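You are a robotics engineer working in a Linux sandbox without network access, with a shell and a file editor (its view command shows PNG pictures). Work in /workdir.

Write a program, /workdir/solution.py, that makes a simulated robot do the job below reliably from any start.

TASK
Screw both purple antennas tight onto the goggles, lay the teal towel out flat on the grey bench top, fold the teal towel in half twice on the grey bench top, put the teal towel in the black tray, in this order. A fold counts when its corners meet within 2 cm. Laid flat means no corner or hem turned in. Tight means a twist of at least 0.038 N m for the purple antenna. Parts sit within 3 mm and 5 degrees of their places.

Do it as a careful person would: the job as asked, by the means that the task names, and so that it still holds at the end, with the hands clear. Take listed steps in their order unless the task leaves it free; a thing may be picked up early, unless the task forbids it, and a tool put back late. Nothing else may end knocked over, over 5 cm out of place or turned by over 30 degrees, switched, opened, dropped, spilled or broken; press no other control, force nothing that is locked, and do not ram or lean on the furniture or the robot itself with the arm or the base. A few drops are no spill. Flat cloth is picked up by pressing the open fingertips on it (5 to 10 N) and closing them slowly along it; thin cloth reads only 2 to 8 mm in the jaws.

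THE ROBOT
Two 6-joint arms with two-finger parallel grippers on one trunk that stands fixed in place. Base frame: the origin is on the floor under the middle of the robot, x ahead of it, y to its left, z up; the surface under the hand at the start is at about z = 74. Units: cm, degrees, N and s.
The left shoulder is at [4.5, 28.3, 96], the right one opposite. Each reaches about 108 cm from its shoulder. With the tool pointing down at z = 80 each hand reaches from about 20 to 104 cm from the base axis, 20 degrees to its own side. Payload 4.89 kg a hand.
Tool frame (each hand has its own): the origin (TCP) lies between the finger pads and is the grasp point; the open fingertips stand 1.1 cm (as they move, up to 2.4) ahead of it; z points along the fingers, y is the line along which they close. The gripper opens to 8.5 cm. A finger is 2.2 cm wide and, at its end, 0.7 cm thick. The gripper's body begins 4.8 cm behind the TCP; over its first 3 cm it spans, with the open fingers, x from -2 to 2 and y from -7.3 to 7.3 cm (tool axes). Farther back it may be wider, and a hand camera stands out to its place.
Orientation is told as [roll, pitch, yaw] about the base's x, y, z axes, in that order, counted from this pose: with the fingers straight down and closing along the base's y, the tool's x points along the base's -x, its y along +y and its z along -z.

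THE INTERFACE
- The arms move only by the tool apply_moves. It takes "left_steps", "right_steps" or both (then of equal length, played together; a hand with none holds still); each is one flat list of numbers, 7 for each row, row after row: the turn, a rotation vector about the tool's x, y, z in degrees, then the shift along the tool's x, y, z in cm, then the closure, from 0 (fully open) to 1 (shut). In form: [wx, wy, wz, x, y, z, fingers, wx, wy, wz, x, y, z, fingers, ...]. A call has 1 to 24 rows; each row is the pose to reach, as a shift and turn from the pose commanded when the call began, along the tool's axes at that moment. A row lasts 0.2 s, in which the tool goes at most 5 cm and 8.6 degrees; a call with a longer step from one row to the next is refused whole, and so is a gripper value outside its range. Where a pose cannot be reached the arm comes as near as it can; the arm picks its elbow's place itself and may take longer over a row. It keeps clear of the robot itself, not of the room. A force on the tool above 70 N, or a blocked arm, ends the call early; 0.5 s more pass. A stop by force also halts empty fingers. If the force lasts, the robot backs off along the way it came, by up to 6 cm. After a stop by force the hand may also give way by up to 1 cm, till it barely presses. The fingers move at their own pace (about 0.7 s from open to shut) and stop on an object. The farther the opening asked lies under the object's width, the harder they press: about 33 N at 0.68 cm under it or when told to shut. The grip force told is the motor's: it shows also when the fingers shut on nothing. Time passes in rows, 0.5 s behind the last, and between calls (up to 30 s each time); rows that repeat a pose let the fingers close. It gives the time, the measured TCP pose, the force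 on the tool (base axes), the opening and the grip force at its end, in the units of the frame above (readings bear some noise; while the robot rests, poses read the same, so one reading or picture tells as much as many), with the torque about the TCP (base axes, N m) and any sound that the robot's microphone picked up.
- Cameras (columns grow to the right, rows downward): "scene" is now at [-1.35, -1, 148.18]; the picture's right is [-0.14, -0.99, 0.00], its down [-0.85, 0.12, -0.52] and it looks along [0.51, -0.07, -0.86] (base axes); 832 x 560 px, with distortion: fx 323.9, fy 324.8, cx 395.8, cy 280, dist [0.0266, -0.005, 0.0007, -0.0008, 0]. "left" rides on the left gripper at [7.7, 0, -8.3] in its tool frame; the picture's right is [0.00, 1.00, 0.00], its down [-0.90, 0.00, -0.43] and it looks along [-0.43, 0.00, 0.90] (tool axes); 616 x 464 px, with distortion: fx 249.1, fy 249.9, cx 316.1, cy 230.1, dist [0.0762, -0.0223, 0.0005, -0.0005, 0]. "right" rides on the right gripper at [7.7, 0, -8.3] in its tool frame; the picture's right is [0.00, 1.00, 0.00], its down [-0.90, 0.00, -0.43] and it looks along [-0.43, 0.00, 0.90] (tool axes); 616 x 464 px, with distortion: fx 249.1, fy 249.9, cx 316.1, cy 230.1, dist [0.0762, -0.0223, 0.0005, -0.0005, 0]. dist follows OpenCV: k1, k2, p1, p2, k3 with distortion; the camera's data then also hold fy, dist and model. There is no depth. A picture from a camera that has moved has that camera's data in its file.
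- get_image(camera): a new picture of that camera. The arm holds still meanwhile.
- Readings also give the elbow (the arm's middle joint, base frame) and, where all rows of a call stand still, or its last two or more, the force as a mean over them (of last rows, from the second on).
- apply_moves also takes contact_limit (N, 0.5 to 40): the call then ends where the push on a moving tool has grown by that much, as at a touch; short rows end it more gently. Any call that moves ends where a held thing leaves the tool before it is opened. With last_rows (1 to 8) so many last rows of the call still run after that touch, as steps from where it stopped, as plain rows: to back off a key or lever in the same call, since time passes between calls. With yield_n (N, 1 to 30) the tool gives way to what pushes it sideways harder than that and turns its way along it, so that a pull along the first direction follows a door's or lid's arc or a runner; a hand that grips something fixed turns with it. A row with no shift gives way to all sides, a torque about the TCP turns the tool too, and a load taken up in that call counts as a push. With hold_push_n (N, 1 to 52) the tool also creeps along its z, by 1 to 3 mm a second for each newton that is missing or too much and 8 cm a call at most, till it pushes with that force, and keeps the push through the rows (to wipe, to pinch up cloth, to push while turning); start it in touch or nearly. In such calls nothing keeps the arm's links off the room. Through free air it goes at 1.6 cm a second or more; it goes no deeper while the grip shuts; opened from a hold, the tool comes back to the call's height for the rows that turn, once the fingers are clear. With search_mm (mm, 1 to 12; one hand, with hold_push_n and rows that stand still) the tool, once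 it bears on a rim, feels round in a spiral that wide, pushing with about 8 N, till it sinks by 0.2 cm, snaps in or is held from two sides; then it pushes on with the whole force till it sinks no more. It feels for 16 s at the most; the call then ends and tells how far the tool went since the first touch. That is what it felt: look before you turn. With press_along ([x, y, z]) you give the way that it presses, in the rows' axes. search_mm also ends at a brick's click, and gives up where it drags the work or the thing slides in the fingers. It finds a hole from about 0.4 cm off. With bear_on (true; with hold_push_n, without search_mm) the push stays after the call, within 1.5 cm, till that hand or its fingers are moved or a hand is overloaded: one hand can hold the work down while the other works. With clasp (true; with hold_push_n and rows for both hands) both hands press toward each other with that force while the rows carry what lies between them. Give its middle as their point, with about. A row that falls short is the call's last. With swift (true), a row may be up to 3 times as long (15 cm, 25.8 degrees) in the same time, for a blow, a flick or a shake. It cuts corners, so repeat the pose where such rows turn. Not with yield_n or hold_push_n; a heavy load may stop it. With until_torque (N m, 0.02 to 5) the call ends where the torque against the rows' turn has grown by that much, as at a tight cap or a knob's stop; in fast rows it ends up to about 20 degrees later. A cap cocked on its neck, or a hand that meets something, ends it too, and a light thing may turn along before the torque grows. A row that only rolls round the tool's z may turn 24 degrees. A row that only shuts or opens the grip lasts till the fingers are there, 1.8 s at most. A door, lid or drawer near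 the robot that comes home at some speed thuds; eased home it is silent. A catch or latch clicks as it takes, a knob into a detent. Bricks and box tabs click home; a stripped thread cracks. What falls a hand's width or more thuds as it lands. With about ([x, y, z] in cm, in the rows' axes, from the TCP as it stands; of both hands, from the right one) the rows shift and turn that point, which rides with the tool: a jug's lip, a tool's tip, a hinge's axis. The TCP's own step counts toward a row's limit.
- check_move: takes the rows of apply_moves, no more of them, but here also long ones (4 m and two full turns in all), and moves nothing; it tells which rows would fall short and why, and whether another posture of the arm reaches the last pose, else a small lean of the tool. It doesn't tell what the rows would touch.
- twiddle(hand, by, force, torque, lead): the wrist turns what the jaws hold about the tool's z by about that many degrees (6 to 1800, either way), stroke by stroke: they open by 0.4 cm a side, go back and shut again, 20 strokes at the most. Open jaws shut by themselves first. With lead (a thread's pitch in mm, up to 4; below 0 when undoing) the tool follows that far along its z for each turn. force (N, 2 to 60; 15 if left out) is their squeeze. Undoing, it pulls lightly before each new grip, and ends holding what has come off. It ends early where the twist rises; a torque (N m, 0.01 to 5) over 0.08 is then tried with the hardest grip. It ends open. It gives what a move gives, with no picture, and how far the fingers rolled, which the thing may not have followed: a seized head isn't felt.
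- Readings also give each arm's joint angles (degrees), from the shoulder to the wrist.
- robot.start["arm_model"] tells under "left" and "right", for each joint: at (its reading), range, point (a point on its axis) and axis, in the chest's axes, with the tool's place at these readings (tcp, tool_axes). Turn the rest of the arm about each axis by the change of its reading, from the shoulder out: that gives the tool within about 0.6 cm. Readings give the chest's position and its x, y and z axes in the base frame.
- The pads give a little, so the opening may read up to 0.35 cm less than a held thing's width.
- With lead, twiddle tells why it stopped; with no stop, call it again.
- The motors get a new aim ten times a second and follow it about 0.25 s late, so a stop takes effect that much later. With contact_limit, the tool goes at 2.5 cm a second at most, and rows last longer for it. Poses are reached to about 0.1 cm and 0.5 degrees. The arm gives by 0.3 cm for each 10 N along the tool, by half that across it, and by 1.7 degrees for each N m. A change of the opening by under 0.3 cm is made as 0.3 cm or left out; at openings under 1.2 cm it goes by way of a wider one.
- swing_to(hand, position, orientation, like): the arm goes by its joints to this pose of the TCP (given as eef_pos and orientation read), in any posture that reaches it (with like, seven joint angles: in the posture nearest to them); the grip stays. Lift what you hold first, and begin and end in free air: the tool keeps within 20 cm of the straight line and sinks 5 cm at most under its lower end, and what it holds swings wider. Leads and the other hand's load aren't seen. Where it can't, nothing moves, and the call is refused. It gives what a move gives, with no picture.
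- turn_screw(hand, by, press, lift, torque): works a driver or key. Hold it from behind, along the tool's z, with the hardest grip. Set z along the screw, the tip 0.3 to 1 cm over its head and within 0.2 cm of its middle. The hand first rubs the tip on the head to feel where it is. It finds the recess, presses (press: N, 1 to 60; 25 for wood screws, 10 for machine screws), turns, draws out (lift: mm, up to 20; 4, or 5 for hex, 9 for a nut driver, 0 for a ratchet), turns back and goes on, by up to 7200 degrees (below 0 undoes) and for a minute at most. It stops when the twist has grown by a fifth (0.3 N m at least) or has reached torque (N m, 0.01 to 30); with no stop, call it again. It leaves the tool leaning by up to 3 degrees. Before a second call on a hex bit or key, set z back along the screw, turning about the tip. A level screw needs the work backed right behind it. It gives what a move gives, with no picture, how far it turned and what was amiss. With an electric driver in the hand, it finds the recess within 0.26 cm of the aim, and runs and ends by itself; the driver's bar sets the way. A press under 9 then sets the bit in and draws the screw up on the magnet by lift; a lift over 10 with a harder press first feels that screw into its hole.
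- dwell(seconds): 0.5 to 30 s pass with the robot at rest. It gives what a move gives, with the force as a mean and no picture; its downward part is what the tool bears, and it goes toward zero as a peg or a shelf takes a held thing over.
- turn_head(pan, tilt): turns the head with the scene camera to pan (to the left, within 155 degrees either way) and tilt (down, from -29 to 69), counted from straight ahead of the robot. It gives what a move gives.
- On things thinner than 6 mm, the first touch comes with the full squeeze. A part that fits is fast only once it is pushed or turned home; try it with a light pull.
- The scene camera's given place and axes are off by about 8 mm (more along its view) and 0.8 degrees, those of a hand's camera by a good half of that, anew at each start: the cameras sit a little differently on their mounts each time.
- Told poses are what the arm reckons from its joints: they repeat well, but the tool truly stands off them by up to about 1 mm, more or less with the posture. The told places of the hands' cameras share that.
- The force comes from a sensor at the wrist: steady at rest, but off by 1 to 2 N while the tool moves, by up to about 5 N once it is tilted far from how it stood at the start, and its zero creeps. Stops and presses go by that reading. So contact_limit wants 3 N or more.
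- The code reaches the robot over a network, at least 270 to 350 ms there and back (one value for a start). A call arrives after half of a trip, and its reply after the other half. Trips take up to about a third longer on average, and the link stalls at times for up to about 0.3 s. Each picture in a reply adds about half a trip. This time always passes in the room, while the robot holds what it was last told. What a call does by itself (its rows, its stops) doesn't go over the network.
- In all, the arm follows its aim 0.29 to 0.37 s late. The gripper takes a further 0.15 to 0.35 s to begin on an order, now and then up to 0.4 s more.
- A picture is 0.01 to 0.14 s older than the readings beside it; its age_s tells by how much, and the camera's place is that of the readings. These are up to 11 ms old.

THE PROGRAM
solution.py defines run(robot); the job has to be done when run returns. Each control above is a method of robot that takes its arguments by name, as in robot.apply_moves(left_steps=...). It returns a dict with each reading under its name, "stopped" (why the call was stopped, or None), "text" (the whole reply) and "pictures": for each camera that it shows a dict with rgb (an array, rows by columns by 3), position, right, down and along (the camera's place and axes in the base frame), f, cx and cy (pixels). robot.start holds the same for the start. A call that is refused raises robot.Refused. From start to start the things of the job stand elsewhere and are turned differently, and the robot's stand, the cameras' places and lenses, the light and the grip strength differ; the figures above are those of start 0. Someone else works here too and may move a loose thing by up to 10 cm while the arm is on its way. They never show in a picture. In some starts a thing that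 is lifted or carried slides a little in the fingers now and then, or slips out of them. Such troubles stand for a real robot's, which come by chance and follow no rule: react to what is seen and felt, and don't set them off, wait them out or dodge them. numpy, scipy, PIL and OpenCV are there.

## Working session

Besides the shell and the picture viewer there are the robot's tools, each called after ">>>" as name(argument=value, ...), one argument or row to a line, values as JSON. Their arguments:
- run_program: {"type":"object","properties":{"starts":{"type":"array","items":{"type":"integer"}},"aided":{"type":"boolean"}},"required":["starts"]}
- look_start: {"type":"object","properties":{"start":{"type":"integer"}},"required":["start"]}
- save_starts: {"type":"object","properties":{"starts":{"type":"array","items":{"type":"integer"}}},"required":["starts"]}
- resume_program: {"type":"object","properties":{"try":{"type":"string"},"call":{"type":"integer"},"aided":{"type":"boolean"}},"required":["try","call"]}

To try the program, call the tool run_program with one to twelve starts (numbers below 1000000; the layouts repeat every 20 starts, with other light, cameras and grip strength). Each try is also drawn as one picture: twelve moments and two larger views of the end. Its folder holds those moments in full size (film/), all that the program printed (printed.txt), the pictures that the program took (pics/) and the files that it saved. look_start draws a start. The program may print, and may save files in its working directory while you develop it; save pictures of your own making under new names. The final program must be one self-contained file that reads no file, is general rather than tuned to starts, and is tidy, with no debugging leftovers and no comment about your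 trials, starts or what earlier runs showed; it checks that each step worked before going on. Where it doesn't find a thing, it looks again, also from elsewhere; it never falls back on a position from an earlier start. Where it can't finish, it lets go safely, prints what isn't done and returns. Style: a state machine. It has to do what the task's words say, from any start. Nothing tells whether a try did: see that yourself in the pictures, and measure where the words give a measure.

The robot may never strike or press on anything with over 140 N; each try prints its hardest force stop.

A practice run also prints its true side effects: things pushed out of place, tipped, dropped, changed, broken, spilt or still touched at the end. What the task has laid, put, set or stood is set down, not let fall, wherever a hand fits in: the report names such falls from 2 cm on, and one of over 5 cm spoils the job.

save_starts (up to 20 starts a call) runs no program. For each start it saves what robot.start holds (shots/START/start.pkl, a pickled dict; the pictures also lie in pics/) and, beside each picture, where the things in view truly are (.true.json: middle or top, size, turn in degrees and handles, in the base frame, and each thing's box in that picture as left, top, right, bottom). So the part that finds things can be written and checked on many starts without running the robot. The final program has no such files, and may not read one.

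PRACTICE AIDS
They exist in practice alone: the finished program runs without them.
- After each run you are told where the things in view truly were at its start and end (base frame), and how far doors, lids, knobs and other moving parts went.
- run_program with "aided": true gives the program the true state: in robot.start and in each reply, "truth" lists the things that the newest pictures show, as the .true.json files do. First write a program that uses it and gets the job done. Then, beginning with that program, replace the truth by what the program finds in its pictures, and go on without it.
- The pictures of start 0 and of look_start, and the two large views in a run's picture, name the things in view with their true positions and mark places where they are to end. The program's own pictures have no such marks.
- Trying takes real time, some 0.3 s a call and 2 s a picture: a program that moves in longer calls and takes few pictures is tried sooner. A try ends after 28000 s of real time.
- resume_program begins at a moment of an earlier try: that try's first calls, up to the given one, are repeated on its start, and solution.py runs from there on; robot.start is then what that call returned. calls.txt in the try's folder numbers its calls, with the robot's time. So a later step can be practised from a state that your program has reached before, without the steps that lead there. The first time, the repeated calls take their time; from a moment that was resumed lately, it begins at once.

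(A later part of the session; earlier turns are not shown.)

```bash
cd /workdir && cat src/f_antenna.py; cat dev/e42.py dev/util.py dev/build.sh dev/t11.py
```

```text
# ---------------------------------------------------------------- handling the antennas

class Antenna:
    """A loose antenna: the middles of its cap and of its nut, and the views that showed them."""

    def __init__(self, cap, nut, views):
        self.cap, self.nut, self.views = cap, nut, views
        self.axis = unit(cap - nut)
        self.bearing = azimuth(self.axis)
        self.slope = float(np.degrees(np.arcsin(self.axis[2])))

    def clutter(self, z):
        """The places round it that neither view shows as bare bench."""
        places = grid(self.cap[:2], 8.0, 0.1).reshape(-1, 2)
        bare = np.any([view.look_up(view.clutter(), places, z + 0.3) < 0.5 for view in self.views], axis=0)
        along, across = ((places - self.cap[:2]) @ heading(self.bearing + angle) for angle in (0.0, 90.0))
        own = (along < 1.45) & (along > -norm((self.cap - self.nut)[:2]) - 1.15) & (np.abs(across) < 1.15)
        return places[~bare & ~own]

    def grips(self, z):
        """Ways to take it from above as (place, yaw, opening), those that leave the fingers most room first."""
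        way, aside = heading(self.bearing), heading(self.bearing + 90.0)
        choices = [(self.cap[:2] + slide * way + shift * aside, self.bearing + skew, 3.1,
                    0.3 * abs(slide) + 0.6 * abs(shift) + 0.012 * abs(skew))
                   for slide in (0.0, 0.4, -0.4, 0.8) for shift in (0.0, 0.35, -0.35) for skew in (0, 15, -15, 30, -30)]
        if abs(self.slope) < 15.0:
            choices += [(self.cap[:2] - 1.3 * way + shift * aside, self.bearing + 90.0, ANTENNA_LENGTH + 1.4, 0.45 + 0.6 * abs(shift))
                        for shift in (0.0, 0.35, -0.35)]
        clutter = self.clutter(z)

        def merit(choice):
            place, yaw, opening, cost = choice
            beyond = np.abs((clutter - place) @ np.array([heading(yaw), heading(yaw + 90.0)]).T) - (PAD_HALF_WIDTH, opening / 2 + 0.8)
            gaps = np.linalg.norm(np.maximum(beyond, 0.0), axis=1)
            return gaps.min(initial=0.8) - min(0.01 * np.sum(gaps == 0), 2.0) - cost

        return [choice[:3] for choice in sorted(choices, key=merit, reverse=True)]


class AntennaWork:
    """Brings an antenna to a free spot, stands it on its nut, takes it from above and screws it onto a stud."""

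    LAID_BEARING = 90.0
    CARRY = 10.5
    GRIP_OVER_FOOT = 5.0

    def __init__(self, arms, site):
        self.arms, self.site, self.spot = arms, site, site.free_spot()

    def lift(self, height):
        aim = self.arms.aim[RIGHT]
        self.arms.move({RIGHT: aim.but(at(aim.position, max(aim.position[2], self.site.z + height)))})

    def look_twice(self, place, height, opening, wrist_turns):
        """Two views from opposite sides; the errors of the camera's mount cancel between them."""
        arms, views = self.arms, []
        for wrist_turn in wrist_turns:
            position = at(place, self.site.z + height)
            arms.move({RIGHT: arms.upright(RIGHT, position, arms.facing(RIGHT, position) + wrist_turn, opening)})
            views.append(arms.view(RIGHT))
        return views

    def examine(self, place, attempt=0):
        """The loose antenna at about this place, or None."""
        arms, z = self.arms, self.site.z
        first = 90.0 + (0.0, 60.0, -60.0)[attempt % 3]
        turns = sorted((first, first - 180.0), key=lambda t: abs(t - arms.wrist_turn(RIGHT, arms.aim[RIGHT].position, arms.yaw(RIGHT))))
        views = self.look_twice(place, 13.0, JAW_MAX, turns)
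        caps = [cap for cap in sightings(views, "purple") if norm(cap[:2] - place) < 4.0 and -1.0 < cap[2] - z < 7.0]
        if not caps:
            return None
        cap = min(caps, key=lambda cap: norm(cap[:2] - place) + 0.3 * abs(cap[2] - z))
        nuts = sightings(views, "gold")
        if cap[2] - z > 2.6 and any(norm((nut - cap)[:2]) < 0.7 for nut in nuts):
            log("EXAM stands", cap.round(2), ants(arms))  # dev
            return Antenna(at(cap, z + CAP_OVER_FOOT), at(cap, z + CAP_OVER_FOOT - CAP_TO_NUT), views)
        nut = min(nuts, key=lambda nut: abs(norm(nut - cap) - CAP_TO_NUT), default=None)
        log("EXAM", cap.round(2), None if nut is None else nut.round(2), ants(arms))  # dev
        if nut is None or abs(norm(nut - cap) - CAP_TO_NUT) > 1.0:
            return None
        low = min(cap[2] - CAP_WIDTH / 2, nut[2] - 0.65)
        settle = (z - low) * UP if low < z + 1.2 else 0.0
        return Antenna(cap + settle, nut + settle, views)

    def close_on(self, *widths):
        """Shut the jaws gently and make sure that they hold something of one of these widths."""
        self.arms.jaws({RIGHT: min(widths[0], self.arms.aim[RIGHT].opening) - 0.7}, rows=4)
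        self.arms.jaws({RIGHT: 0.0})
        log("  closed", brief(self.arms, RIGHT))  # dev
        self.confirm(*widths)

    def confirm(self, *widths):
        if not any(-0.45 < self.arms.width(RIGHT) - width < 0.5 for width in widths):
            raise Setback("the antenna is not in the fingers")

    def set_down(self, pose, opening):
        """Lower what is held till it meets the bench, at about this pose, and let go."""
        arms = self.arms
        arms.move({RIGHT: [pose.but(at(pose.position, arms.aim[RIGHT].position[2])), pose.but(shift=1.0 * UP)]}, step=3.5)
        held = arms.holds(RIGHT)
        if not arms.touch(RIGHT, 2.0) or not held:
            raise Setback("the antenna was not set down")
        log("  set down %.2f" % (arms.measured(RIGHT).position[2] - pose.position[2]), brief(arms, RIGHT))  # dev
        arms.jaws({RIGHT: arms.width(RIGHT)})
        arms.jaws({RIGHT: opening}, rows=6)
        self.lift(13.0)

    def fetch(self, antenna, attempt):
        """Take a lying antenna from above and lay it down at the free spot, turned for the next grip."""
        arms, z = self.arms, self.site.z
        grips = antenna.grips(z)
        place, yaw, opening = grips[(0, 0, 6, 15, 30)[attempt % 5]]
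        endwise = opening > ANTENNA_LENGTH
        turning = wrap(self.LAID_BEARING - antenna.bearing if endwise else self.LAID_BEARING - yaw)
        yaw, turning = min(((yaw + flip, turning - share * turning) for flip in (0.0, 180.0) for share in (0.0, 0.5)),
                           key=lambda choice: max(abs(arms.wrist_turn(RIGHT, place, choice[0])),
                                                  abs(arms.wrist_turn(RIGHT, self.spot, sum(choice))), 160.0))
        axes = arms.upright(RIGHT, at(place, z + 3.0), yaw, opening).axes
        tips = at(place, max(antenna.cap[2] - CAP_WIDTH / 2, z) + 0.25)
        grip = Pose(tips - tip_length(opening - 1.4) * axes[:, 2] + PAD_HALF_WIDTH * abs(axes[2, 0]) * UP
                    + opening / 2 * abs(axes[2, 1]) * UP, axes, opening)
        log("FETCH", (place - antenna.cap[:2]).round(1), "skew %.0f open %.1f slope %.0f" % (wrap(yaw - antenna.bearing, 180), opening, antenna.slope))  # dev
        arms.move({RIGHT: [grip.but(grip.position - run * axes[:, 2]) for run in (10.0, 6.0)]})
        if arms.play(arms.paths({RIGHT: grip}, 0.5), contact_limit=4.0):
            if arms.measured(RIGHT).position[2] > grip.position[2] + 0.6:
                raise Setback("the fingers met something beside the antenna")
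            arms.move({RIGHT: arms.aim[RIGHT].but(shift=0.15 * UP)})
        width = ANTENNA_LENGTH if endwise else CAP_WIDTH
        self.close_on(width)
        grip = arms.aim[RIGHT]
        self.lift(self.CARRY + TIP_SHUT)
        self.confirm(width)
        level = turn(np.cross(UP, antenna.axis), antenna.slope * (abs(antenna.slope) > 15.0))
        swing = turn(UP, turning) @ level
        self.set_down(Pose(at(self.spot, z + CAP_WIDTH / 2) + swing @ (grip.position - antenna.cap), swing @ grip.axes, 0.0),
                      width + 1.8)

    def ready_to_stand(self, antenna):
        return (norm(antenna.cap[:2] - self.spot) < 3.5 and abs(antenna.slope) < 15.0
                and abs(wrap(antenna.bearing - self.LAID_BEARING)) < 30.0)

    def stand(self, antenna):
        """Take the cap with the fingers slanting toward the nut, turn the antenna upright and stand it on the spot."""
        arms, z = self.arms, self.site.z
        axes = attitude(antenna.bearing, 45.0, antenna.bearing + 180.0)
        grip = Pose(at(antenna.cap, z + 0.25) - axes @ (-PAD_HALF_WIDTH, 0.0, TIP_SHUT), axes, 3.6)
        arms.move({RIGHT: [grip.but(shift=9.0 * UP), grip.but(shift=2.0 * UP)]})
        if arms.play(arms.paths({RIGHT: grip}, 0.5), contact_limit=4.0):
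            arms.move({RIGHT: arms.aim[RIGHT].but(shift=0.2 * UP)})
        self.close_on(CAP_WIDTH)
        grip = arms.measured(RIGHT, 0.0)
        swing = turn(np.cross(at(heading(antenna.bearing), 0.0), UP), 90.0 - LYING_SLOPE)
        upright = Pose(at(self.spot, z + CAP_OVER_FOOT) + swing @ (grip.position - at(antenna.cap, z + CAP_WIDTH / 2)),
                       swing @ grip.axes, 0.0)
        arms.move({RIGHT: [grip.but(shift=4.0 * UP), upright.but(shift=3.0 * UP)]})
        self.confirm(CAP_WIDTH)
        self.set_down(upright, 4.4)

    def nut_in_hand(self, view):
        """Where the held antenna's nut shows in the tool frame, taken to lie midway along the pads."""
        pose, spots = self.arms.measured(RIGHT), view.spots("gold", 60, 320)
        if not spots:
            raise Setback("the antenna's nut cannot be seen in the hand")
        eye, rays = pose.axes.T @ (view.position - pose.position), view.rays(spots) @ pose.axes
        return min(eye - rays * eye[0] / rays[:, :1], key=lambda point: norm(point - (0.0, 0.0, self.GRIP_OVER_FOOT - 0.8)))

    def take_upright(self, antenna):
        """Take a standing antenna from above; returns where its foot is in the tool frame."""
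        arms = self.arms
        foot = antenna.cap - CAP_OVER_FOOT * UP
        grip = Pose(foot + self.GRIP_OVER_FOOT * UP, attitude(arms.yaw(RIGHT)), 3.4)
        arms.move({RIGHT: grip.but(shift=3.5 * UP)})
        if arms.play(arms.paths({RIGHT: grip}, 0.5), contact_limit=4.0):
            raise Setback("the fingers met the standing antenna")
        self.centre(np.array([0.0, 0.0, self.GRIP_OVER_FOOT]), foot)
        self.close_on(CAP_WIDTH)
        pose = arms.measured(RIGHT)
        return pose.axes.T @ (foot - pose.position) * (1.0, 0.0, 1.0)

    def centre(self, point, place):
        """Bring a point of the tool frame right over a place."""
        arms = self.arms
        for _ in range(3):
            pose = arms.measured(RIGHT)
            off = (place - pose.position - pose.axes @ point)[:2]
            if norm(off) < 0.04:
                return
            arms.move({RIGHT: arms.aim[RIGHT].but(shift=at(off, 0.0))})

    def locate_stud(self, nut):
        """The exact place of a bare stud; nut is where the held antenna's nut showed at first."""
        site = self.site
        self.lift(self.CARRY + self.GRIP_OVER_FOOT)
        for attempt in range(3):
            if attempt:
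                site.goggles = site.search("the goggles", lambda view: find_goggles(view, site.z), site.goggles.middle, 26.0)
            for stud in site.goggles.bare[:1]:
                views = self.look_twice(stud, STUD_TOP + self.GRIP_OVER_FOOT + 5.0, 0.0, (-15.0, 165.0))
                self.confirm(CAP_WIDTH)
                log("  nut", nut.round(2), self.nut_in_hand(views[-1]).round(2))  # dev
                if norm(self.nut_in_hand(views[-1]) - nut) > 0.4:
                    raise Setback("the antenna has slid in the fingers")
                for point in sightings(views, "gold"):
                    if norm(point[:2] - stud) < 2.5 and abs(point[2] - site.z - STUD_TOP + 0.5) < 1.2:
                        log("STUD", point.round(2), true_studs(self.arms))  # dev
                        return point[:2]
        raise Setback("no bare stud can be seen")

    def seat(self, stud, foot, nut):
        """Set the held antenna's nut over a stud; foot and nut are its places in the tool frame."""
        arms, top = self.arms, self.site.z + STUD_TOP
        axes = attitude(arms.yaw(RIGHT))
        arms.move({RIGHT: Pose(at(stud, top + 0.7) - axes @ foot, axes, 0.0)}, step=2.0)
        self.centre(foot, stud)
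        arms.touch(RIGHT, 1.8)
        for feeling in ({}, {"search_mm": 3.0}):
            arms.play({RIGHT: [arms.aim[RIGHT]] * 8}, hold_push_n=5.0, **feeling)
            slid = self.nut_in_hand(arms.view(RIGHT))[2] - nut[2]
            sunk = top - (arms.measured(RIGHT).position[2] - foot[2] - slid)
            log("SEAT sunk %.2f slid %.2f" % (sunk, slid), brief(arms, RIGHT), ants(arms))  # dev
            if 0.3 < sunk < 0.95:
                return
        self.unscrew()
        raise Setback("the nut did not go over the stud")

    def locate_seated(self, stud):
        """The antenna that stands on the stud at about this place."""
        height = self.site.z + SEATED_FOOT + CAP_OVER_FOOT
        views = self.look_twice(stud, SEATED_FOOT + 13.0, JAW_MAX, (-15.0, 165.0))
        for cap in sightings(views, "purple"):
            if norm(cap[:2] - stud) < 2.5 and abs(cap[2] - height) < 1.5:
                return Antenna(at(cap, height), at(cap, height - CAP_TO_NUT), views)
        raise Setback("no antenna stands on the stud")

    # Screwing.

    def twist(self):
        return self.arms.reading["right_torque"][2]

    def roll(self, angles, **options):
        """Turn the held antenna in, bearing down so that the goggles stay put; returns why that ended early."""
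        aim = self.arms.aim[RIGHT]
        rows = [aim.but(axes=aim.axes @ turn(UP, angle)) for angle in angles]
        return self.arms.play({RIGHT: rows}, hold_push_n=4.0, **options)

    def tighten(self, idle):
        """Turn on in small steps till the twist stands well over the idle reading; returns whether it did."""
        twists = [0.0]
        for _ in range(5):
            self.roll((3.0, 6.0, 7.0, 7.0, 7.0))
            twists.append(self.twist() - idle)
            if np.mean(twists[-2:]) > TIGHT_TWIST:
                log("TIGHT", np.round(twists, 3), ants(self.arms))  # dev
                return True
        log("NOT TIGHT", np.round(twists, 3), ants(self.arms))  # dev
        return False

    def screw(self):
        """Run the seated antenna down in long strokes and tighten it."""
        arms, idle = self.arms, [self.twist()]
        for _ in range(7):
            tight = self.roll(np.linspace(12.0, 288.0, 24), until_torque=0.04) and self.tighten(np.mean(idle))
            log("  stroke", brief(arms, RIGHT)[:110], arms.reading["right_torque"], ants(arms))  # dev
            arms.jaws({RIGHT: 3.0})
            if tight:
                self.lift(STUD_TOP + self.CARRY)
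                return
            idle.append(self.twist())
            aim = arms.aim[RIGHT]
            back = arms.wrist_turn(RIGHT, aim.position, arms.yaw(RIGHT)) - 165.0
            arms.move({RIGHT: aim.but(axes=aim.axes @ turn(UP, back))})
            idle.append(self.twist())
            self.close_on(CAP_WIDTH)
            idle.append(self.twist())
        self.unscrew()
        raise Setback("the antenna does not come tight")

    def unscrew(self):
        """Undo whatever thread has caught, so that the antenna can be lifted without the goggles."""
        self.arms.note(self.arms.robot.twiddle(hand=RIGHT, by=-1400.0, lead=-THREAD_LEAD_MM), [RIGHT])

    def let_go(self):
        """Put what the hand may hold down at the free spot, and rise with open jaws."""
        arms, z = self.arms, self.site.z
        if arms.holds(RIGHT):
            self.lift(self.CARRY + self.GRIP_OVER_FOOT)
            arms.move({RIGHT: [arms.aim[RIGHT].but(at(self.spot, z + height)) for height in (self.CARRY + self.GRIP_OVER_FOOT, 7.0)]})
            arms.touch(RIGHT, 5.0)
        arms.jaws({RIGHT: min(arms.width(RIGHT) + 1.5, JAW_MAX)}, rows=4)
        self.lift(14.0)
H = TOWEL_LONG
DRAPES = {
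 0: (0, ((6, H - 6), (28, 23), (41, 17)), ((24, 12.5), (19, 9.5))),
 1: (-6, ((-4, H - 3.5), (8, H - 7.5), (28, 23), (41, 17)), ((24, 12.5), (19, 9.5))),
 2: (-8, ((-6, H - 3.5), (6, H - 7.5), (26, 22), (40, 11), (47, 7)), ((42, 12), (33, 14), (24, 12.5), (19, 9.5))),
 3: (-8, ((-6, H - 3.5), (6, H - 7.5), (26, 22), (40, 11), (47, 7)), ((36, 8), (26, 8.5), (19, 9.5))),
 4: (-8, ((-6, H - 3.5), (6, H - 7.5), (30, 24), (43, 18)), ((34, 18), (24, 14), (19, 9.5))),
}
def run(robot):
    global P
    order = [0, 1, 3, 6, 7, 9, 10, 13, 16, 17, 19, 2]; V = order.index(layout(robot.start))
    sweep = V % 2 == 1; rel = (0.0, 2.2, 4.0)[V // 2 % 3]
    dr = [0, 1, 3, 4]; dr = dr[V % 4:] + dr[:V % 4]
    P = dict(s=0.5, b=-0.1, rel=rel, rel1=rel, rel2=(0.0, 2.0)[V // 6], sweep=sweep, bite=3.6 if sweep else 1.5, across=1.2, along=1.4, drapes=[2] + dr + [2], slack=5.0)
    log(P)
    job = Job(robot); job.MOST_SETBACKS = 3
    A, site = job.arms, job.site
    def prepare():
        for h in HANDS: A.calibrate(h)
        A.move(job.cloth.park(LEFT)); site.survey(); job.antennas = 1; job.done("screw the antennas on")
        job.place = site.teal.mean(axis=0) if len(site.teal) else job.cloth.lane(); log("SITE", site.near, site.right, site.front, job.place)
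        return job.spread
    job.prepare = prepare
    sp = job.spread
    def spread(): return sp() if A.reading["t"] < 260 else None
    job.spread = spread
    def stow(): return None
    if V < 8: job.stow = stow
    try: job.run()
    except Exception as e:
        import traceback; log(traceback.format_exc()); print("EXC", e)

# ---- dev helpers
import pickle, os
def things(r, name):
    return [o for o in r.get("truth", []) if o["name"] == name]
def log(*a):
    with open("log.txt", "a") as f: print(*a, file=f)
def brief(A, h):
    r = A.reading
    return "t %.1f %s %s F %s w %.2f gf %.1f %s" % (r["t"], r[h + "_eef_pos"], r[h + "_orientation"], r[h + "_ft_force"], r[h + "_gripper_width"], r[h + "_grasp_force"], (r["stopped"] or "")[:150])
def tw(A):
    t = things(A.reading, "teal towel")
    return (t[0]["own_corners"], t[0]["lies_open"], t[0]["top_z"]) if t else None
def ants(A):
    return [(o["centre"], o["yaw"], o["tilt"]) for o in things(A.reading, "purple antenna") + things(A.reading, "video goggles")]
def true_studs(A):
    return [(np.array(o["centre"][:2]) + k * 5.45 * heading(o["yaw"]) + 3.4 * heading(o["yaw"] - 90)).round(2) for o in things(A.reading, "video goggles") for k in (1, -1)]
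def corners_now(A): return np.array(tw(A)[0])
class Rep:
    def __init__(s, A, origin, way, across):
        c = corners_now(A); s.A, s.o, s.w, s.a = A, origin, way, across
        u = (c[:, :2] - origin) @ way; i = np.argsort(-u); lo = sorted(i[:2], key=lambda k: c[k, 2]); hi = sorted(i[2:], key=lambda k: -c[k, 2])
        s.order = [lo[0], lo[1], hi[0], hi[1]]
    def __call__(s, name):
        c = corners_now(s.A); log(name, " ".join("%s(%.1f %.1f %.1f)" % (n, (c[i, :2] - s.o) @ s.w, (c[i, :2] - s.o) @ s.a, c[i, 2] - 74) for n, i in zip("CDBA", s.order)), "max %.1f" % spatial.distance.pdist(c[:, :2]).max(), tw(s.A)[1:], "F %.1f" % norm(s.A.force(LEFT)))
class Rep2:
    def __init__(s, A, layers):
        c = corners_now(A); s.A = A; i = np.argsort(-c[:, 1]); key = (lambda k: c[k, 0]) if layers == 1 else (lambda k: c[k, 2])
        s.order = sorted(i[:2], key=key) + sorted(i[2:], key=key); s.names = ("Ln", "Lf", "Rn", "Rf") if layers == 1 else "CDAB"
        if layers == 2 and hasattr(A, "low"): s.order = sorted(i[:2], key=lambda k: k not in A.low) + sorted(i[2:], key=lambda k: k not in A.low)
    def __call__(s, name, origin=None):
        c = corners_now(s.A); o = c[:, :2].mean(axis=0) if origin is None else origin
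        if name == "HANG" and s.names != "CDAB": s.A.low = list(np.argsort(c[:, 0])[:2])
        log(name, " ".join("%s(%.1f %.1f %.1f)" % (n, *(c[i, :2] - o), c[i, 2] - 74) for n, i in zip(s.names, s.order)), "m%.1f" % spatial.distance.pdist(c[:, :2]).max(), tw(s.A)[1:])
LAYOUTS = [[31.5, -10.3], [41.7, -35.2], [49.7, -9.7], [45.1, -24.2], [49.9, -23.1], [35.6, -13.6], [35.1, -13.2], [40.3, -16.4], [43.9, -14.4], [41.3, -12.8], [47.6, -18.3], [46.4, -28.5], [30.9, -9.5], [43.9, -18.8], [49.6, -26.7], [31.9, -14.1], [39.0, -25.7], [35.4, -25.6], [53.7, -29.3], [55.5, -4.1]]
def layout(s0): return int(np.argmin(np.linalg.norm(np.array(LAYOUTS) - things(s0, 'video goggles')[0]['centre'][:2], axis=1)))
#!/bin/bash
# build.sh experiment.py... : library + dev helpers + experiment
cd /workdir; cat src/[a-y]_*.py dev/util.py $(for f in "$@"; do echo dev/$f; done) > solution.py; python3 -m py_compile solution.py; date
import re, sys, numpy as np
run=sys.argv[1]
def parse(l): return {m[0]: np.array(m[1].split(), float) for m in re.findall(r'(\w+)\(([-\d. ]+)\)', l)}
for s in map(int, sys.argv[2:]):
    L=open(f'/workdir/runs/{run}_start{s}/log.txt').read().split('\n'); out=[]
    for l in L:
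        k=l.split(' C(')[0]
        if ' C(' not in l: continue
        p=parse(l)
        if k in('START','GRIP'): out.append("%s DC %.1f,%.1f BA %.1f,%.1f |"%(k[:2],*(p['D']-p['C'])[:2],*(p['B']-p['A'])[:2]))
        elif k.endswith('HANG') and k[0]=='D': out.append("\n   %s dh %.1f x %.0f"%(k[:2],(p['D']-p['C'])[2],p['C'][0]-p['A'][0]))
        elif k.endswith('FAR') or k.endswith('UNDER'): out.append("%s %.1f,%.1f (%.0f z%.1f)"%(k[3],*(p['D']-p['C'])[:2],p['C'][0],max(p['C'][2],p['D'][2])))
        elif k in('LAID','RIGHT','FOLD2','SGRIP','STOWED','END'): out.append("\n  "+l.split(' (0.')[0])
    print(s, re.sub(r"['{}]","",L[0])[20:85], ' '.join(out))
```

```bash
cd /workdir && python3 dev/t11.py 056 3 7 9 10 13 16 17 2 | cut -c1-200; grep -h "^START\|^GRIP\|^FOLD1" runs/056_start{3,7,9,10,13,16,17,2}/log.txt | cut -c1-130
```

```text
3 : 2.2, rel1: 2.2, rel2: 0.0, sweep: False, bite: 1.5, across: 1.2 ST DC 0.6,1.1 BA 1.4,-0.2 | GR DC 0.6,1.0 BA 0.7,-0.4 | 
   D2 dh 0.4 x 2 F 2.6,-0.1 (12 z0.5) U 2.7,-0.1 (12 z0.5) 
   D3 dh 0.3 x 2 F 2.6,0.4 (12 z0.5) U 2.6,0.4 (12 z0.5) 
   D4 dh 0.4 x 2 F 3.2,0.4 (15 z0.3) U 3.2,0.4 (15 z0.3) 
   D0 dh 0.4 x 2 F 3.1,1.4 (12 z0.3) U 3.1,1.5 (12 z0.3) 
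   D1 dh 0.4 x 2 F 3.1,0.8 (12 z0.3) U 3.2,0.8 (12 z0.3) 
   D2 dh 0.4 x 2 F 2.9,0.8 (13 z0.3) U 3.0,0.9 (13 z0.3) 
  LAID C(-0.4 -0.0 0.4) D(2.6 1.0 0.3) B(2.0 1.4 4.4) A(1.0 1.0 1.6) max 3.2 
  RIGHT C(-0.5 0.9 0.4) D(2.4 1.6 0.3) B(2.0 1.4 4.3) A(1.0 1.0 1.5) max 3.0 
  FOLD2 C(-0.5 0.9 0.3) D(2.4 1.6 0.3) B(0.9 -0.2 2.8) A(0.3 0.3 0.7) max 3.0
7 : 4.0, rel1: 4.0, rel2: 0.0, sweep: False, bite: 1.5, across: 1.2 ST DC 0.0,0.9 BA 0.7,0.7 | GR DC -0.1,1.1 BA 0.6,0.5 | 
   D2 dh 0.5 x 4 F 2.4,-0.6 (13 z1.1) U 2.4,-0.7 (13 z1.1) 
   D0 dh 0.4 x 3 F 2.3,0.2 (14 z0.7) U 2.2,0.3 (14 z0.8) 
   D1 dh 0.4 x 2 F 1.8,-0.4 (14 z1.3) U 1.9,-0.4 (14 z1.3) 
   D3 dh 0.4 x 3 F 1.5,-0.6 (14 z1.5) U 1.5,-0.6 (14 z1.5) 
   D4 dh 0.3 x 3 F 1.6,-0.7 (17 z1.4) U 1.7,-0.7 (17 z1.4) 
   D2 dh 0.3 x 3 F 1.4,-0.6 (14 z1.5) U 1.5,-0.6 (14 z1.5) 
  LAID C(-0.8 -0.0 0.8) D(0.7 -0.7 0.3) B(1.5 1.3 3.5) A(0.7 0.5 3.1) max 2.6 
  RIGHT C(-0.8 -0.1 0.8) D(0.8 -0.7 0.3) B(1.5 1.3 3.5) A(0.7 0.5 3.1) max 2.7 
  FOLD2 C(-0.5 -0.6 0.9) D(0.9 -1.0 0.3) B(0.3 0.5 2.9) A(-0.1 -1.2 1.8) max 1.7
9 : 4.0, rel1: 4.0, rel2: 0.0, sweep: True, bite: 3.6, across: 1.2, ST DC 0.2,0.9 BA 1.1,0.2 | GR DC 0.0,1.1 BA 0.6,0.3 | 
   D2 dh -0.6 x 4 F 0.2,2.2 (14 z1.5) U 0.2,2.2 (14 z1.5) 
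   D1 dh -0.6 x 3 F 0.0,2.1 (14 z1.5) U 0.0,2.1 (14 z1.5) 
   D3 dh -0.7 x 4 F -0.3,1.7 (14 z1.7) U -0.3,1.7 (14 z1.7) 
   D4 dh -0.6 x 4 F -0.2,1.0 (18 z1.8) U -0.2,1.0 (18 z1.8) 
   D0 dh -0.6 x 3 F -0.1,0.7 (15 z1.8) U -0.1,0.7 (15 z1.8) 
   D2 dh -0.6 x 3 F -0.2,0.6 (14 z1.8) U -0.2,0.6 (14 z1.8) 
  LAID C(-0.6 -0.5 1.0) D(-0.6 0.2 0.3) B(1.6 1.6 3.2) A(1.0 1.0 2.9) max 3.0 
  RIGHT C(-0.6 -0.2 1.0) D(-0.6 0.3 0.3) B(1.6 1.6 3.2) A(1.0 1.0 2.8) max 2.8 
  FOLD2 C(-0.6 -0.2 1.3) D(-0.6 0.3 0.3) B(1.5 -0.1 2.7) A(0.5 1.0 1.8) max 2.1
10 : 0.0, rel1: 0.0, rel2: 2.0, sweep: False, bite: 1.5, across: 1.2 ST DC 0.2,0.6 BA 1.4,0.1 | GR DC 0.2,0.8 BA 0.4,0.2 | 
   D2 dh -1.0 x 5 F 0.0,0.7 (14 z1.3) U 0.1,0.6 (14 z1.3) 
   D3 dh -1.0 x 5 F -0.3,0.4 (14 z1.3) U -0.3,0.4 (14 z1.3) 
   D4 dh -1.0 x 5 F -0.3,0.3 (18 z1.3) U -0.3,0.2 (18 z1.3) 
   D0 dh -1.2 x 5 F 0.8,0.0 (13 z1.3) U 0.8,0.0 (13 z1.3) 
   D1 dh -1.2 x 5 F -0.1,0.2 (14 z1.3) U -0.1,0.2 (14 z1.3) 
   D2 dh -1.2 x 5 F -0.2,0.3 (14 z1.3) U -0.2,0.3 (14 z1.3) 
  LAID C(-0.3 -0.3 0.8) D(-0.4 -0.0 0.3) B(1.6 1.3 3.4) A(1.2 0.9 3.1) max 2.5 
  RIGHT C(-0.2 1.3 0.9) D(-0.4 1.5 0.3) B(1.6 1.3 3.4) A(1.2 0.9 3.1) max 2.0 
  FOLD2 C(-0.3 1.3 1.0) D(-0.4 1.6 0.3) B(0.4 0.4 2.4) A(-0.5 1.2 2.5) max 1.4
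13 : 0.0, rel1: 0.0, rel2: 2.0, sweep: True, bite: 3.6, across: 1.2, ST DC 0.8,0.5 BA 2.0,-0.5 | GR DC 0.4,0.8 BA 1.0,0.6 | 
   D2 dh 0.5 x 4 F 4.4,-0.6 (13 z2.3) U 4.3,-0.6 (13 z2.3) 
   D4 dh 0.8 x -1 F 4.4,-0.9 (16 z2.2) U 4.5,-0.9 (16 z2.2) 
   D0 dh 0.9 x 2 F 2.8,-0.3 (12 z0.3) U 2.8,-0.3 (12 z0.3) 
   D1 dh 0.9 x 2 F 4.4,-0.9 (13 z2.1) U 4.4,-0.9 (13 z2.1) 
   D3 dh 1.0 x 2 F 4.4,-0.9 (13 z2.1) U 4.3,-0.8 (13 z2.2) 
   D2 dh 0.9 x 2 F 2.4,-1.4 (13 z0.6) U 2.4,-1.4 (13 z0.6) 
  LAID C(-0.9 0.5 0.3) D(1.5 -0.8 0.5) B(1.7 1.5 2.6) A(0.6 0.9 2.5) max 2.8 
  RIGHT C(-1.0 0.8 0.3) D(1.4 -0.6 0.6) B(1.7 1.6 2.6) A(0.6 0.9 2.5) max 2.8 
  FOLD2 C(-1.0 0.7 0.3) D(1.4 -0.6 0.3) B(0.8 -0.9 4.1) A(1.1 -0.1 1.8) max 2.7
16 : 2.2, rel1: 2.2, rel2: 2.0, sweep: False, bite: 1.5, across: 1.2 ST DC 0.4,0.7 BA 1.2,-0.3 | GR DC 0.3,0.8 BA 0.2,-0.4 | 
   D2 dh 0.2 x 3 F 1.2,0.7 (14 z0.8) U 1.2,0.7 (14 z0.8) 
   D0 dh 0.1 x 4 F 1.8,1.3 (14 z0.3) U 1.9,1.2 (14 z0.3) 
   D1 dh 0.1 x 3 F 0.9,2.1 (14 z0.6) U 0.9,2.1 (14 z0.6) 
   D3 dh 0.1 x 4 F 0.3,2.2 (14 z0.6) U 0.3,2.2 (14 z0.6) 
   D4 dh -0.1 x 4 F 0.2,2.1 (17 z0.6) U 0.2,2.1 (17 z0.6) 
   D2 dh 0.0 x 4 F 0.3,2.1 (14 z0.6) U 0.3,2.1 (14 z0.6) 
  LAID C(-0.3 0.2 0.7) D(-0.0 2.2 0.3) B(1.6 1.3 2.9) A(1.6 1.6 1.6) max 2.4 
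  RIGHT C(-0.3 0.1 0.6) D(-0.0 2.1 0.3) B(1.6 1.3 2.9) A(1.6 1.6 1.6) max 2.4 
  FOLD2 C(-0.3 0.1 0.5) D(-0.0 2.1 0.3) B(0.9 -0.4 1.0) A(0.4 0.9 1.4) max 2.7 
  SGRIP C(1.2 0.4 3.9) D(2.1 1.5 3.3) B(1.7 0.6 5.4) A(1.3 1.5 4.0) max 1.4 
  STOWED C(1.0 0.5 2.4) D(2.0 1.6 1.8) B(1.5 0.7 4.0) A(1.2 1.5 2.5) max 1.4 
  END C(0.5 1.6 1.2) D(1.0 3.4 0.8) B(1.1 1.1 2.6) A(0.3 2.6 2.7) max 2.3
17 : 2.2, rel1: 2.2, rel2: 2.0, sweep: True, bite: 3.6, across: 1.2, ST DC 0.2,0.5 BA 1.3,-0.2 | GR DC 0.2,0.6 BA 0.5,0.0 | 
   D2 dh -0.3 x 6 F 1.5,2.5 (14 z0.3) U 1.5,2.5 (14 z0.3) 
   D1 dh -0.5 x 4 F 2.0,2.7 (14 z0.3) U 2.0,2.7 (14 z0.3) 
   D3 dh -0.5 x 6 F 2.0,3.3 (14 z0.3) U 1.9,3.3 (14 z0.3) 
   D4 dh -0.6 x 6 F 2.0,3.3 (17 z0.3) U 2.0,3.3 (17 z0.3) 
   D0 dh -0.6 x 7 F 3.9,3.6 (13 z0.3) U 3.9,3.6 (13 z0.3) 
   D2 dh -0.8 x 7 F 2.5,3.7 (13 z0.3) U 2.5,3.7 (13 z0.3) 
  LAID C(-0.4 0.1 0.3) D(2.1 3.8 0.3) B(1.8 1.5 3.1) A(1.1 1.2 1.7) max 4.5 
  RIGHT C(-0.5 1.7 0.3) D(2.5 5.0 0.3) B(1.8 1.5 3.2) A(1.1 1.2 1.8) max 4.5 
  FOLD2 C(-0.5 1.7 0.3) D(2.5 5.0 0.3) B(3.1 -0.5 1.3) A(2.1 -0.3 0.6) max 5.5 
  SGRIP C(1.5 2.0 3.1) D(4.5 4.9 2.7) B(2.1 1.9 6.0) A(2.0 1.7 3.2) max 4.2 
  STOWED C(1.3 1.1 1.6) D(15.8 4.5 0.7) B(2.0 1.2 4.4) A(1.8 0.9 1.6) max 14.9 
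  END C(-0.4 1.9 0.7) D(15.7 4.5 0.8) B(2.9 0.8 1.9) A(2.0 0.0 1.3) max 16.3
2 : 4.0, rel1: 4.0, rel2: 2.0, sweep: True, bite: 3.6, across: 1.2, ST DC 0.4,0.4 BA 1.3,0.3 | GR DC 0.3,0.5 BA 0.5,0.3 | 
   D2 dh -0.6 x 5 F 0.3,0.5 (14 z1.5) U 0.3,0.5 (14 z1.5) 
   D4 dh -0.6 x 4 F -0.1,0.5 (18 z1.6) U -0.2,0.4 (18 z1.6) 
   D0 dh -0.8 x 4 F 0.9,0.5 (14 z1.3) U 0.9,0.5 (14 z1.3) 
   D1 dh -0.8 x 4 F -0.2,0.6 (14 z1.7) U -0.2,0.6 (14 z1.7) 
   D3 dh -0.8 x 4 F -0.3,0.5 (14 z1.6) U -0.2,0.5 (14 z1.6) 
   D2 dh -0.8 x 4 F -0.4,0.5 (14 z1.6) U -0.4,0.5 (14 z1.6) 
  LAID C(-0.2 -0.5 1.5) D(-0.6 0.0 0.6) B(1.6 1.4 3.0) A(1.1 1.3 3.3) max 2.6 
  RIGHT C(-0.3 -0.2 1.3) D(-0.6 0.3 0.5) B(1.6 1.4 3.0) A(1.1 1.3 3.3) max 2.5 
  FOLD2 C(-0.4 -0.2 1.2) D(-0.6 0.3 0.5) B(-0.8 -0.8 2.3) A(-1.4 -0.3 1.9) max 1.1 
  SGRIP C(0.2 0.3 4.0) D(-0.5 0.9 3.8) B(-0.5 0.7 7.2) A(0.5 -0.5 5.6) max 1.7 
  STOWED C(0.7 0.7 2.0) D(0.2 1.1 1.9) B(0.3 0.8 5.3) A(1.3 -0.2 3.6) max 1.6 
  END C(0.7 0.9 0.9) D(0.1 1.7 0.7) B(-0.1 0.5 1.9) A(-1.1 0.6 1.2) max 1.8
FOLD1 Ln(1.5 21.5 0.8) Lf(0.4 20.9 0.3) Rn(-0.9 -21.4 1.2) Rf(-0.7 -22.8 0.3) m44.4 (0.52, 76.0)
START C(-1.0 0.1 0.3) D(-0.4 1.2 0.8) B(-43.3 0.1 1.2) A(-44.7 0.3 0.3) max 44.4 (0.52, 76.0) F 0.3
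GRIP C(-2.6 0.7 0.3) D(-2.0 1.7 0.8) B(-43.2 0.4 4.4) A(-43.9 0.8 1.7) max 42.0 (0.46, 80.0) F 3.1
FOLD1 Ln(0.9 20.6 2.0) Lf(-0.0 20.6 0.3) Rn(-1.5 -20.4 0.9) Rf(-2.2 -21.1 0.3) m41.8 (0.52, 76.0)
START C(-0.3 -0.4 0.3) D(-0.3 0.5 2.0) B(-41.4 -0.8 0.9) A(-42.1 -1.5 0.3) max 41.8 (0.52, 76.0) F 0.2
GRIP C(-0.4 0.5 0.3) D(-0.5 1.6 1.9) B(-41.2 -1.1 3.6) A(-41.8 -1.6 3.0) max 41.4 (0.45, 79.8) F 3.4
FOLD1 Ln(2.0 21.2 2.0) Lf(1.1 21.1 0.3) Rn(-2.1 -20.0 0.9) Rf(-2.4 -21.1 0.3) m42.5 (0.51, 76.0)
START C(-0.4 -0.2 0.3) D(-0.2 0.7 2.0) B(-41.6 -0.7 0.9) A(-42.7 -0.9 0.3) max 42.5 (0.51, 76.0) F 0.4
GRIP C(-0.9 0.9 0.3) D(-0.9 2.0 1.9) B(-40.2 1.2 2.9) A(-40.8 0.9 2.7) max 39.9 (0.45, 79.8) F 1.2
FOLD1 Ln(1.0 21.2 1.5) Lf(0.4 21.0 0.4) Rn(-0.7 -21.3 1.0) Rf(-0.8 -22.7 0.8) m43.9 (0.52, 76.0)
START C(-0.2 0.0 0.4) D(0.0 0.6 1.5) B(-42.5 0.7 1.0) A(-43.9 0.6 0.8) max 43.9 (0.52, 76.0) F 0.2
GRIP C(-1.7 0.3 0.4) D(-1.5 1.1 1.4) B(-42.6 0.9 3.5) A(-43.0 0.7 3.2) max 41.6 (0.46, 79.6) F 5.1
FOLD1 Ln(1.4 21.6 0.9) Lf(0.9 20.9 0.5) Rn(-1.7 -20.5 1.0) Rf(-1.3 -22.5 0.8) m44.2 (0.52, 76.1)
START C(-1.3 0.5 0.5) D(-0.5 1.0 0.9) B(-42.7 0.4 1.0) A(-44.7 0.9 0.8) max 44.2 (0.52, 76.1) F 0.9
GRIP C(-2.1 1.2 0.6) D(-1.7 2.0 1.1) B(-41.7 3.0 2.6) A(-42.7 2.4 2.3) max 41.1 (0.46, 80.0) F 2.1
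FOLD1 Ln(0.7 21.3 0.7) Lf(0.0 20.9 0.3) Rn(-0.4 -21.6 0.9) Rf(-0.1 -22.8 0.5) m44.1 (0.52, 75.9)
START C(-0.7 0.1 0.3) D(-0.3 0.8 0.7) B(-43.2 0.3 0.9) A(-44.4 0.6 0.5) max 44.1 (0.52, 75.9) F 0.9
GRIP C(-1.6 1.2 0.3) D(-1.3 2.0 0.7) B(-43.3 0.9 2.9) A(-43.5 1.3 1.8) max 42.2 (0.46, 79.6) F 3.0
FOLD1 Ln(1.2 21.1 1.6) Lf(0.7 20.9 0.3) Rn(-1.0 -21.5 1.3) Rf(-0.9 -22.8 0.3) m44.0 (0.52, 76.1)
START C(-0.4 -0.1 0.3) D(-0.2 0.4 1.6) B(-42.8 0.0 1.3) A(-44.1 0.2 0.3) max 44.0 (0.52, 76.1) F 0.6
GRIP C(-1.3 0.9 0.3) D(-1.1 1.5 1.6) B(-41.4 2.2 3.1) A(-41.9 2.2 1.7) max 40.7 (0.45, 81.0) F 2.8
FOLD1 Ln(0.8 21.5 0.7) Lf(0.4 21.1 0.3) Rn(-1.2 -20.1 1.0) Rf(-1.5 -21.4 0.6) m43.0 (0.51, 75.9)
START C(-0.5 0.3 0.3) D(-0.1 0.7 0.7) B(-41.8 -0.4 1.0) A(-43.1 -0.7 0.6) max 43.0 (0.51, 75.9) F 0.3
GRIP C(-1.0 1.5 0.3) D(-0.7 2.0 0.7) B(-40.5 1.4 3.0) A(-41.0 1.1 3.2) max 40.3 (0.46, 80.0) F 0.9
```

```bash
cd /workdir && for f in dev/g_towel_old.py dev/g_towel_029.py dev/g_towel_032.py dev/g_towel_043.py dev/g_towel_047.py dev/f2.py dev/f3.py; do echo "== $f"; grep -A1 "def .*\(fold\|flip\|drape\|arc\)" $f | grep -v "^--" | cut -c1-170; done; for n in 20 22 24 26 28 30 31 32 33 34 35 36 37 38 39 40; do echo "== e$n: $(grep -h 'def \|P = \|P=' dev/e$n.py | tr -s ' ' | tr '\n' ';' | cut -c1-260)"; done; ls runs | sed 's/_start.*//' | uniq -c | tr '\n' ' '
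```

```text
== dev/g_towel_old.py
    def fold_once(self, frame):
        """Hang the towel from a short hem, lay half of it down and the other half back on it."""
    def fold_again(self, frame):
        """Bring the right-hand end of the folded towel over onto its left-hand end; returns the open corner."""
        def arc(stations):
            arms.move({hand: [arms.upright(hand, at(first[hand] + shift + (extra * way + (0.2 + extra ** 2 / 38) * across) * (hand == LEFT) - 0.2 * across * (hand == RIGH
== dev/g_towel_029.py
    def fold_once(self, frame):
        """Hang the towel from a short hem, lay half of it down and the other half back on it.
    def fold_again(self, frame):
        """Turn the right-hand half of the folded towel over onto the other; returns where the four corners meet.
== dev/g_towel_032.py
    def fold(self, frame, length, layers):
        """Pinch up the line that halves the sides of this length, let both halves hang and draw them onto the bench."""
== dev/g_towel_043.py
    def fold(self, frame, length, layers):
        """Pinch up the line that halves the sides of this length, let both halves hang and draw them onto the bench."""
== dev/g_towel_047.py
    def fold_once(self, towel):
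        """Hang the towel from a short hem, drape it onto the bench and bring that hem back onto the other one.
    def fold_again(self, towel):
        """Drape the halved towel from its right end in the same way, this time from far to near and back.
== dev/f2.py
def twist_fold(W, frame, twist, slack, back, low, length=TOWEL_SHORT, hands=HANDS, bite=1.0):
    arms, site = W.arms, W.site
    def arc(stations):
        arms.move({hand: [arms.upright(hand, at(first[hand] + shift - (hand == RIGHT) * slack * min(1, 2 * part) * across, W.height(clearance)), yaws[hand] + SIDE[hand] *
def twist_fold2(W, frame, twist=90, rtwist=0, slack=4.5, short=6.5, back=0.3, low=1.2, length=TOWEL_SHORT, bite=1.0, side=0.3, pics=True):
    arms, site = W.arms, W.site
def twist_fold3(W, frame, twist=90, back=0.3, low=1.2, side=0.0, length=TOWEL_SHORT, bite=1.0, hold=(8.0, 5.5, 6.0), fin=((8.0, 2.5, 6.0), (7.0, 1.5, 3.5)), pics=True):
    arms, site = W.arms, W.site
def lean_fold(W, frame, first=35, last=75, inset=2.7, high=4.5, slack=1.5, short=6.5, length=TOWEL_SHORT, pics=True):
    arms, site = W.arms, W.site
== dev/f3.py
def fold_middle(W, frame, lean=50, shift=0.0, opening=8.5, deep=(3.0, 1.8), x_end=52.0, pics=True, path=((18, 13.5), (12, 8.5), (4, 3.5), (0, 2.2))):
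    arms, site = W.arms, W.site
== e20: def run(robot):;
== e22: def recover(A, W):;def packet_corner(frame):;def sweep(W, frame, depth, shut):;def tamp(W, frame, over):;def stow_corner(W, frame, depth):;def hem_of(t, f):;def run(robot):; P = dict(lean=(45, 45), path=(((18, 13), (6, 4), (0, 2.0)), ((20, 7), (14, 3.2), (0, 2
== e24: def recover(A, W):;def tips_of(t):;def hem_middle(t, a, b):;def lay(W, ends, way, yaws, stations):; def pose(h, run, rise, lean):;def halve(W, t, length, hi):; def __init__(s, A, held_y=None):; def __call__(s, name, origin=None):;def drape(W, t, length, layers
== e26: def recover(A, W):;def tips_of(t):;def drape(W, t):;def flip(W, t, tips):; def loose(angle, radius):; def creased(run, clearance): return W.shut_at(RIGHT, crease + run * way + P["slack"] * min(1, run / 14) * across, clearance, yaws[RIGHT]); def crease_now():;d
== e28: def recover(A, W):; def __init__(s, A):; def __call__(s, name, origin=None):;def drape_long(W, t):;def drape_strip(W, t):; def poses(place, clearance, line):; def carry(stations, step=3.5):;def lean_in(A, h, position, yaw, opening):;def stow_four(W, t, near, d
== e30: def recover(A, W):;def tips_of(t):;def drape(W, t):;def flip(W, t, tips):; def scene_tip():; def loose(angle, radius):; def creased(run, clearance): return W.shut_at(RIGHT, crease + run * way + P["slack"] * min(1, run / 14) * across, clearance, yaws[RIGHT]); d
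== e31: def recover(A, W):;def tips_of(t):;def drape(W, t):;def flip(W, t, tips):; def loose(angle, radius):; def creased(run, clearance): return W.shut_at(RIGHT, crease + run * way, clearance, yaws[RIGHT]);def stow_four(W, t, near, depth):; def at_(place, clearance, 
== e32: def recover(A, W):;def tips_of(t):;def drape(W, t):;def flip(W, t, tips):; def loose(angle, radius):; def creased(run, clearance): return W.shut_at(RIGHT, crease + run * way, clearance, yaws[RIGHT]);def stow_four(W, t, near, depth):; def at_(place, clearance, 
== e33: def recover(A, W):;def run(robot):; P = dict(s=0.5, bite=2.0, peel=(((-11, 4.5, 10), (-13, 4.5, 8.5)), ((-9, 4.5, 10.5),))[VAR % 2], depth=3.8, push=2.0);
== e34: def recover(A, W):;def again(W, goal, way, h):;def run(robot):; P = dict(s=0.7, bite=1.5, v=VAR % 3, depth=3.8, push=2.0);
== e35: def recover(A, W):;def run(robot):; P = dict(s=(0.6, 1.1)[VAR // 6], bite=2.0, lean=(65, 80)[VAR % 2], depth=3.8, push=2.0);
== e36: def run(robot):; P = dict(s=1.1, bite=2.0, lean=70, depth=3.8, push=2.0);
== e37:  def fold_once(self, towel):; def fold_again(self, towel):; def hung(place, clearance, yaw, tilt=0.0):;def recover(A, W):;def run(robot):; P = dict(over=(0.3, -0.2)[VAR // 6], bite=2.0, lean=(0, 0, 45)[VAR % 3], hang_yaw=(90, 65, 90)[VAR % 3], depth=3.8, push=
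== e38:  def fold_once(self, towel):; def turn_over(self, towel):; def over(run, aside, rise, share):; def match_corners(self, towel, loose, goal, way, across):;def recover(A, W):;def run(robot):; P = dict(s=(0.0, -0.5)[VAR // 6], bite=2.0, rebite=2.4, path=paths[VAR 
== e39: def run(robot):; def ok(goals):; def pair(mid, line, span, z, leans, opens, yaws):;
== e40:  def fold_once(self, towel):; def link_hands(self):; def carry(self, stations, step=3.5):; def fold_again(self, towel):; def stow(self, towel, near):; def leaning(place, clearance, lean, turned=turning):;def recover(A, W):;def run(robot):; P = dict(s=(-0.3, 0.
      1 002       1 003       1 004       1 005       4 006       8 007      12 008      12 009      12 010      12 011      12 012      12 013       1 014       1 015      12 016       1 017      12 018       1 019       1 020       1 021       1 022       1 023       1 024       1 025       1 026       1 027       1 028      12 029       1 030       1 031      12 032      12 033      12 034      12 035      12 036      12 037      12 038      12 039      12 040      12 041      12 042      12 043      12 044      12 045      12 046       1 047      12 048      12 049       1 050       1 051      12 052      12 054      12 055      12 056 
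```

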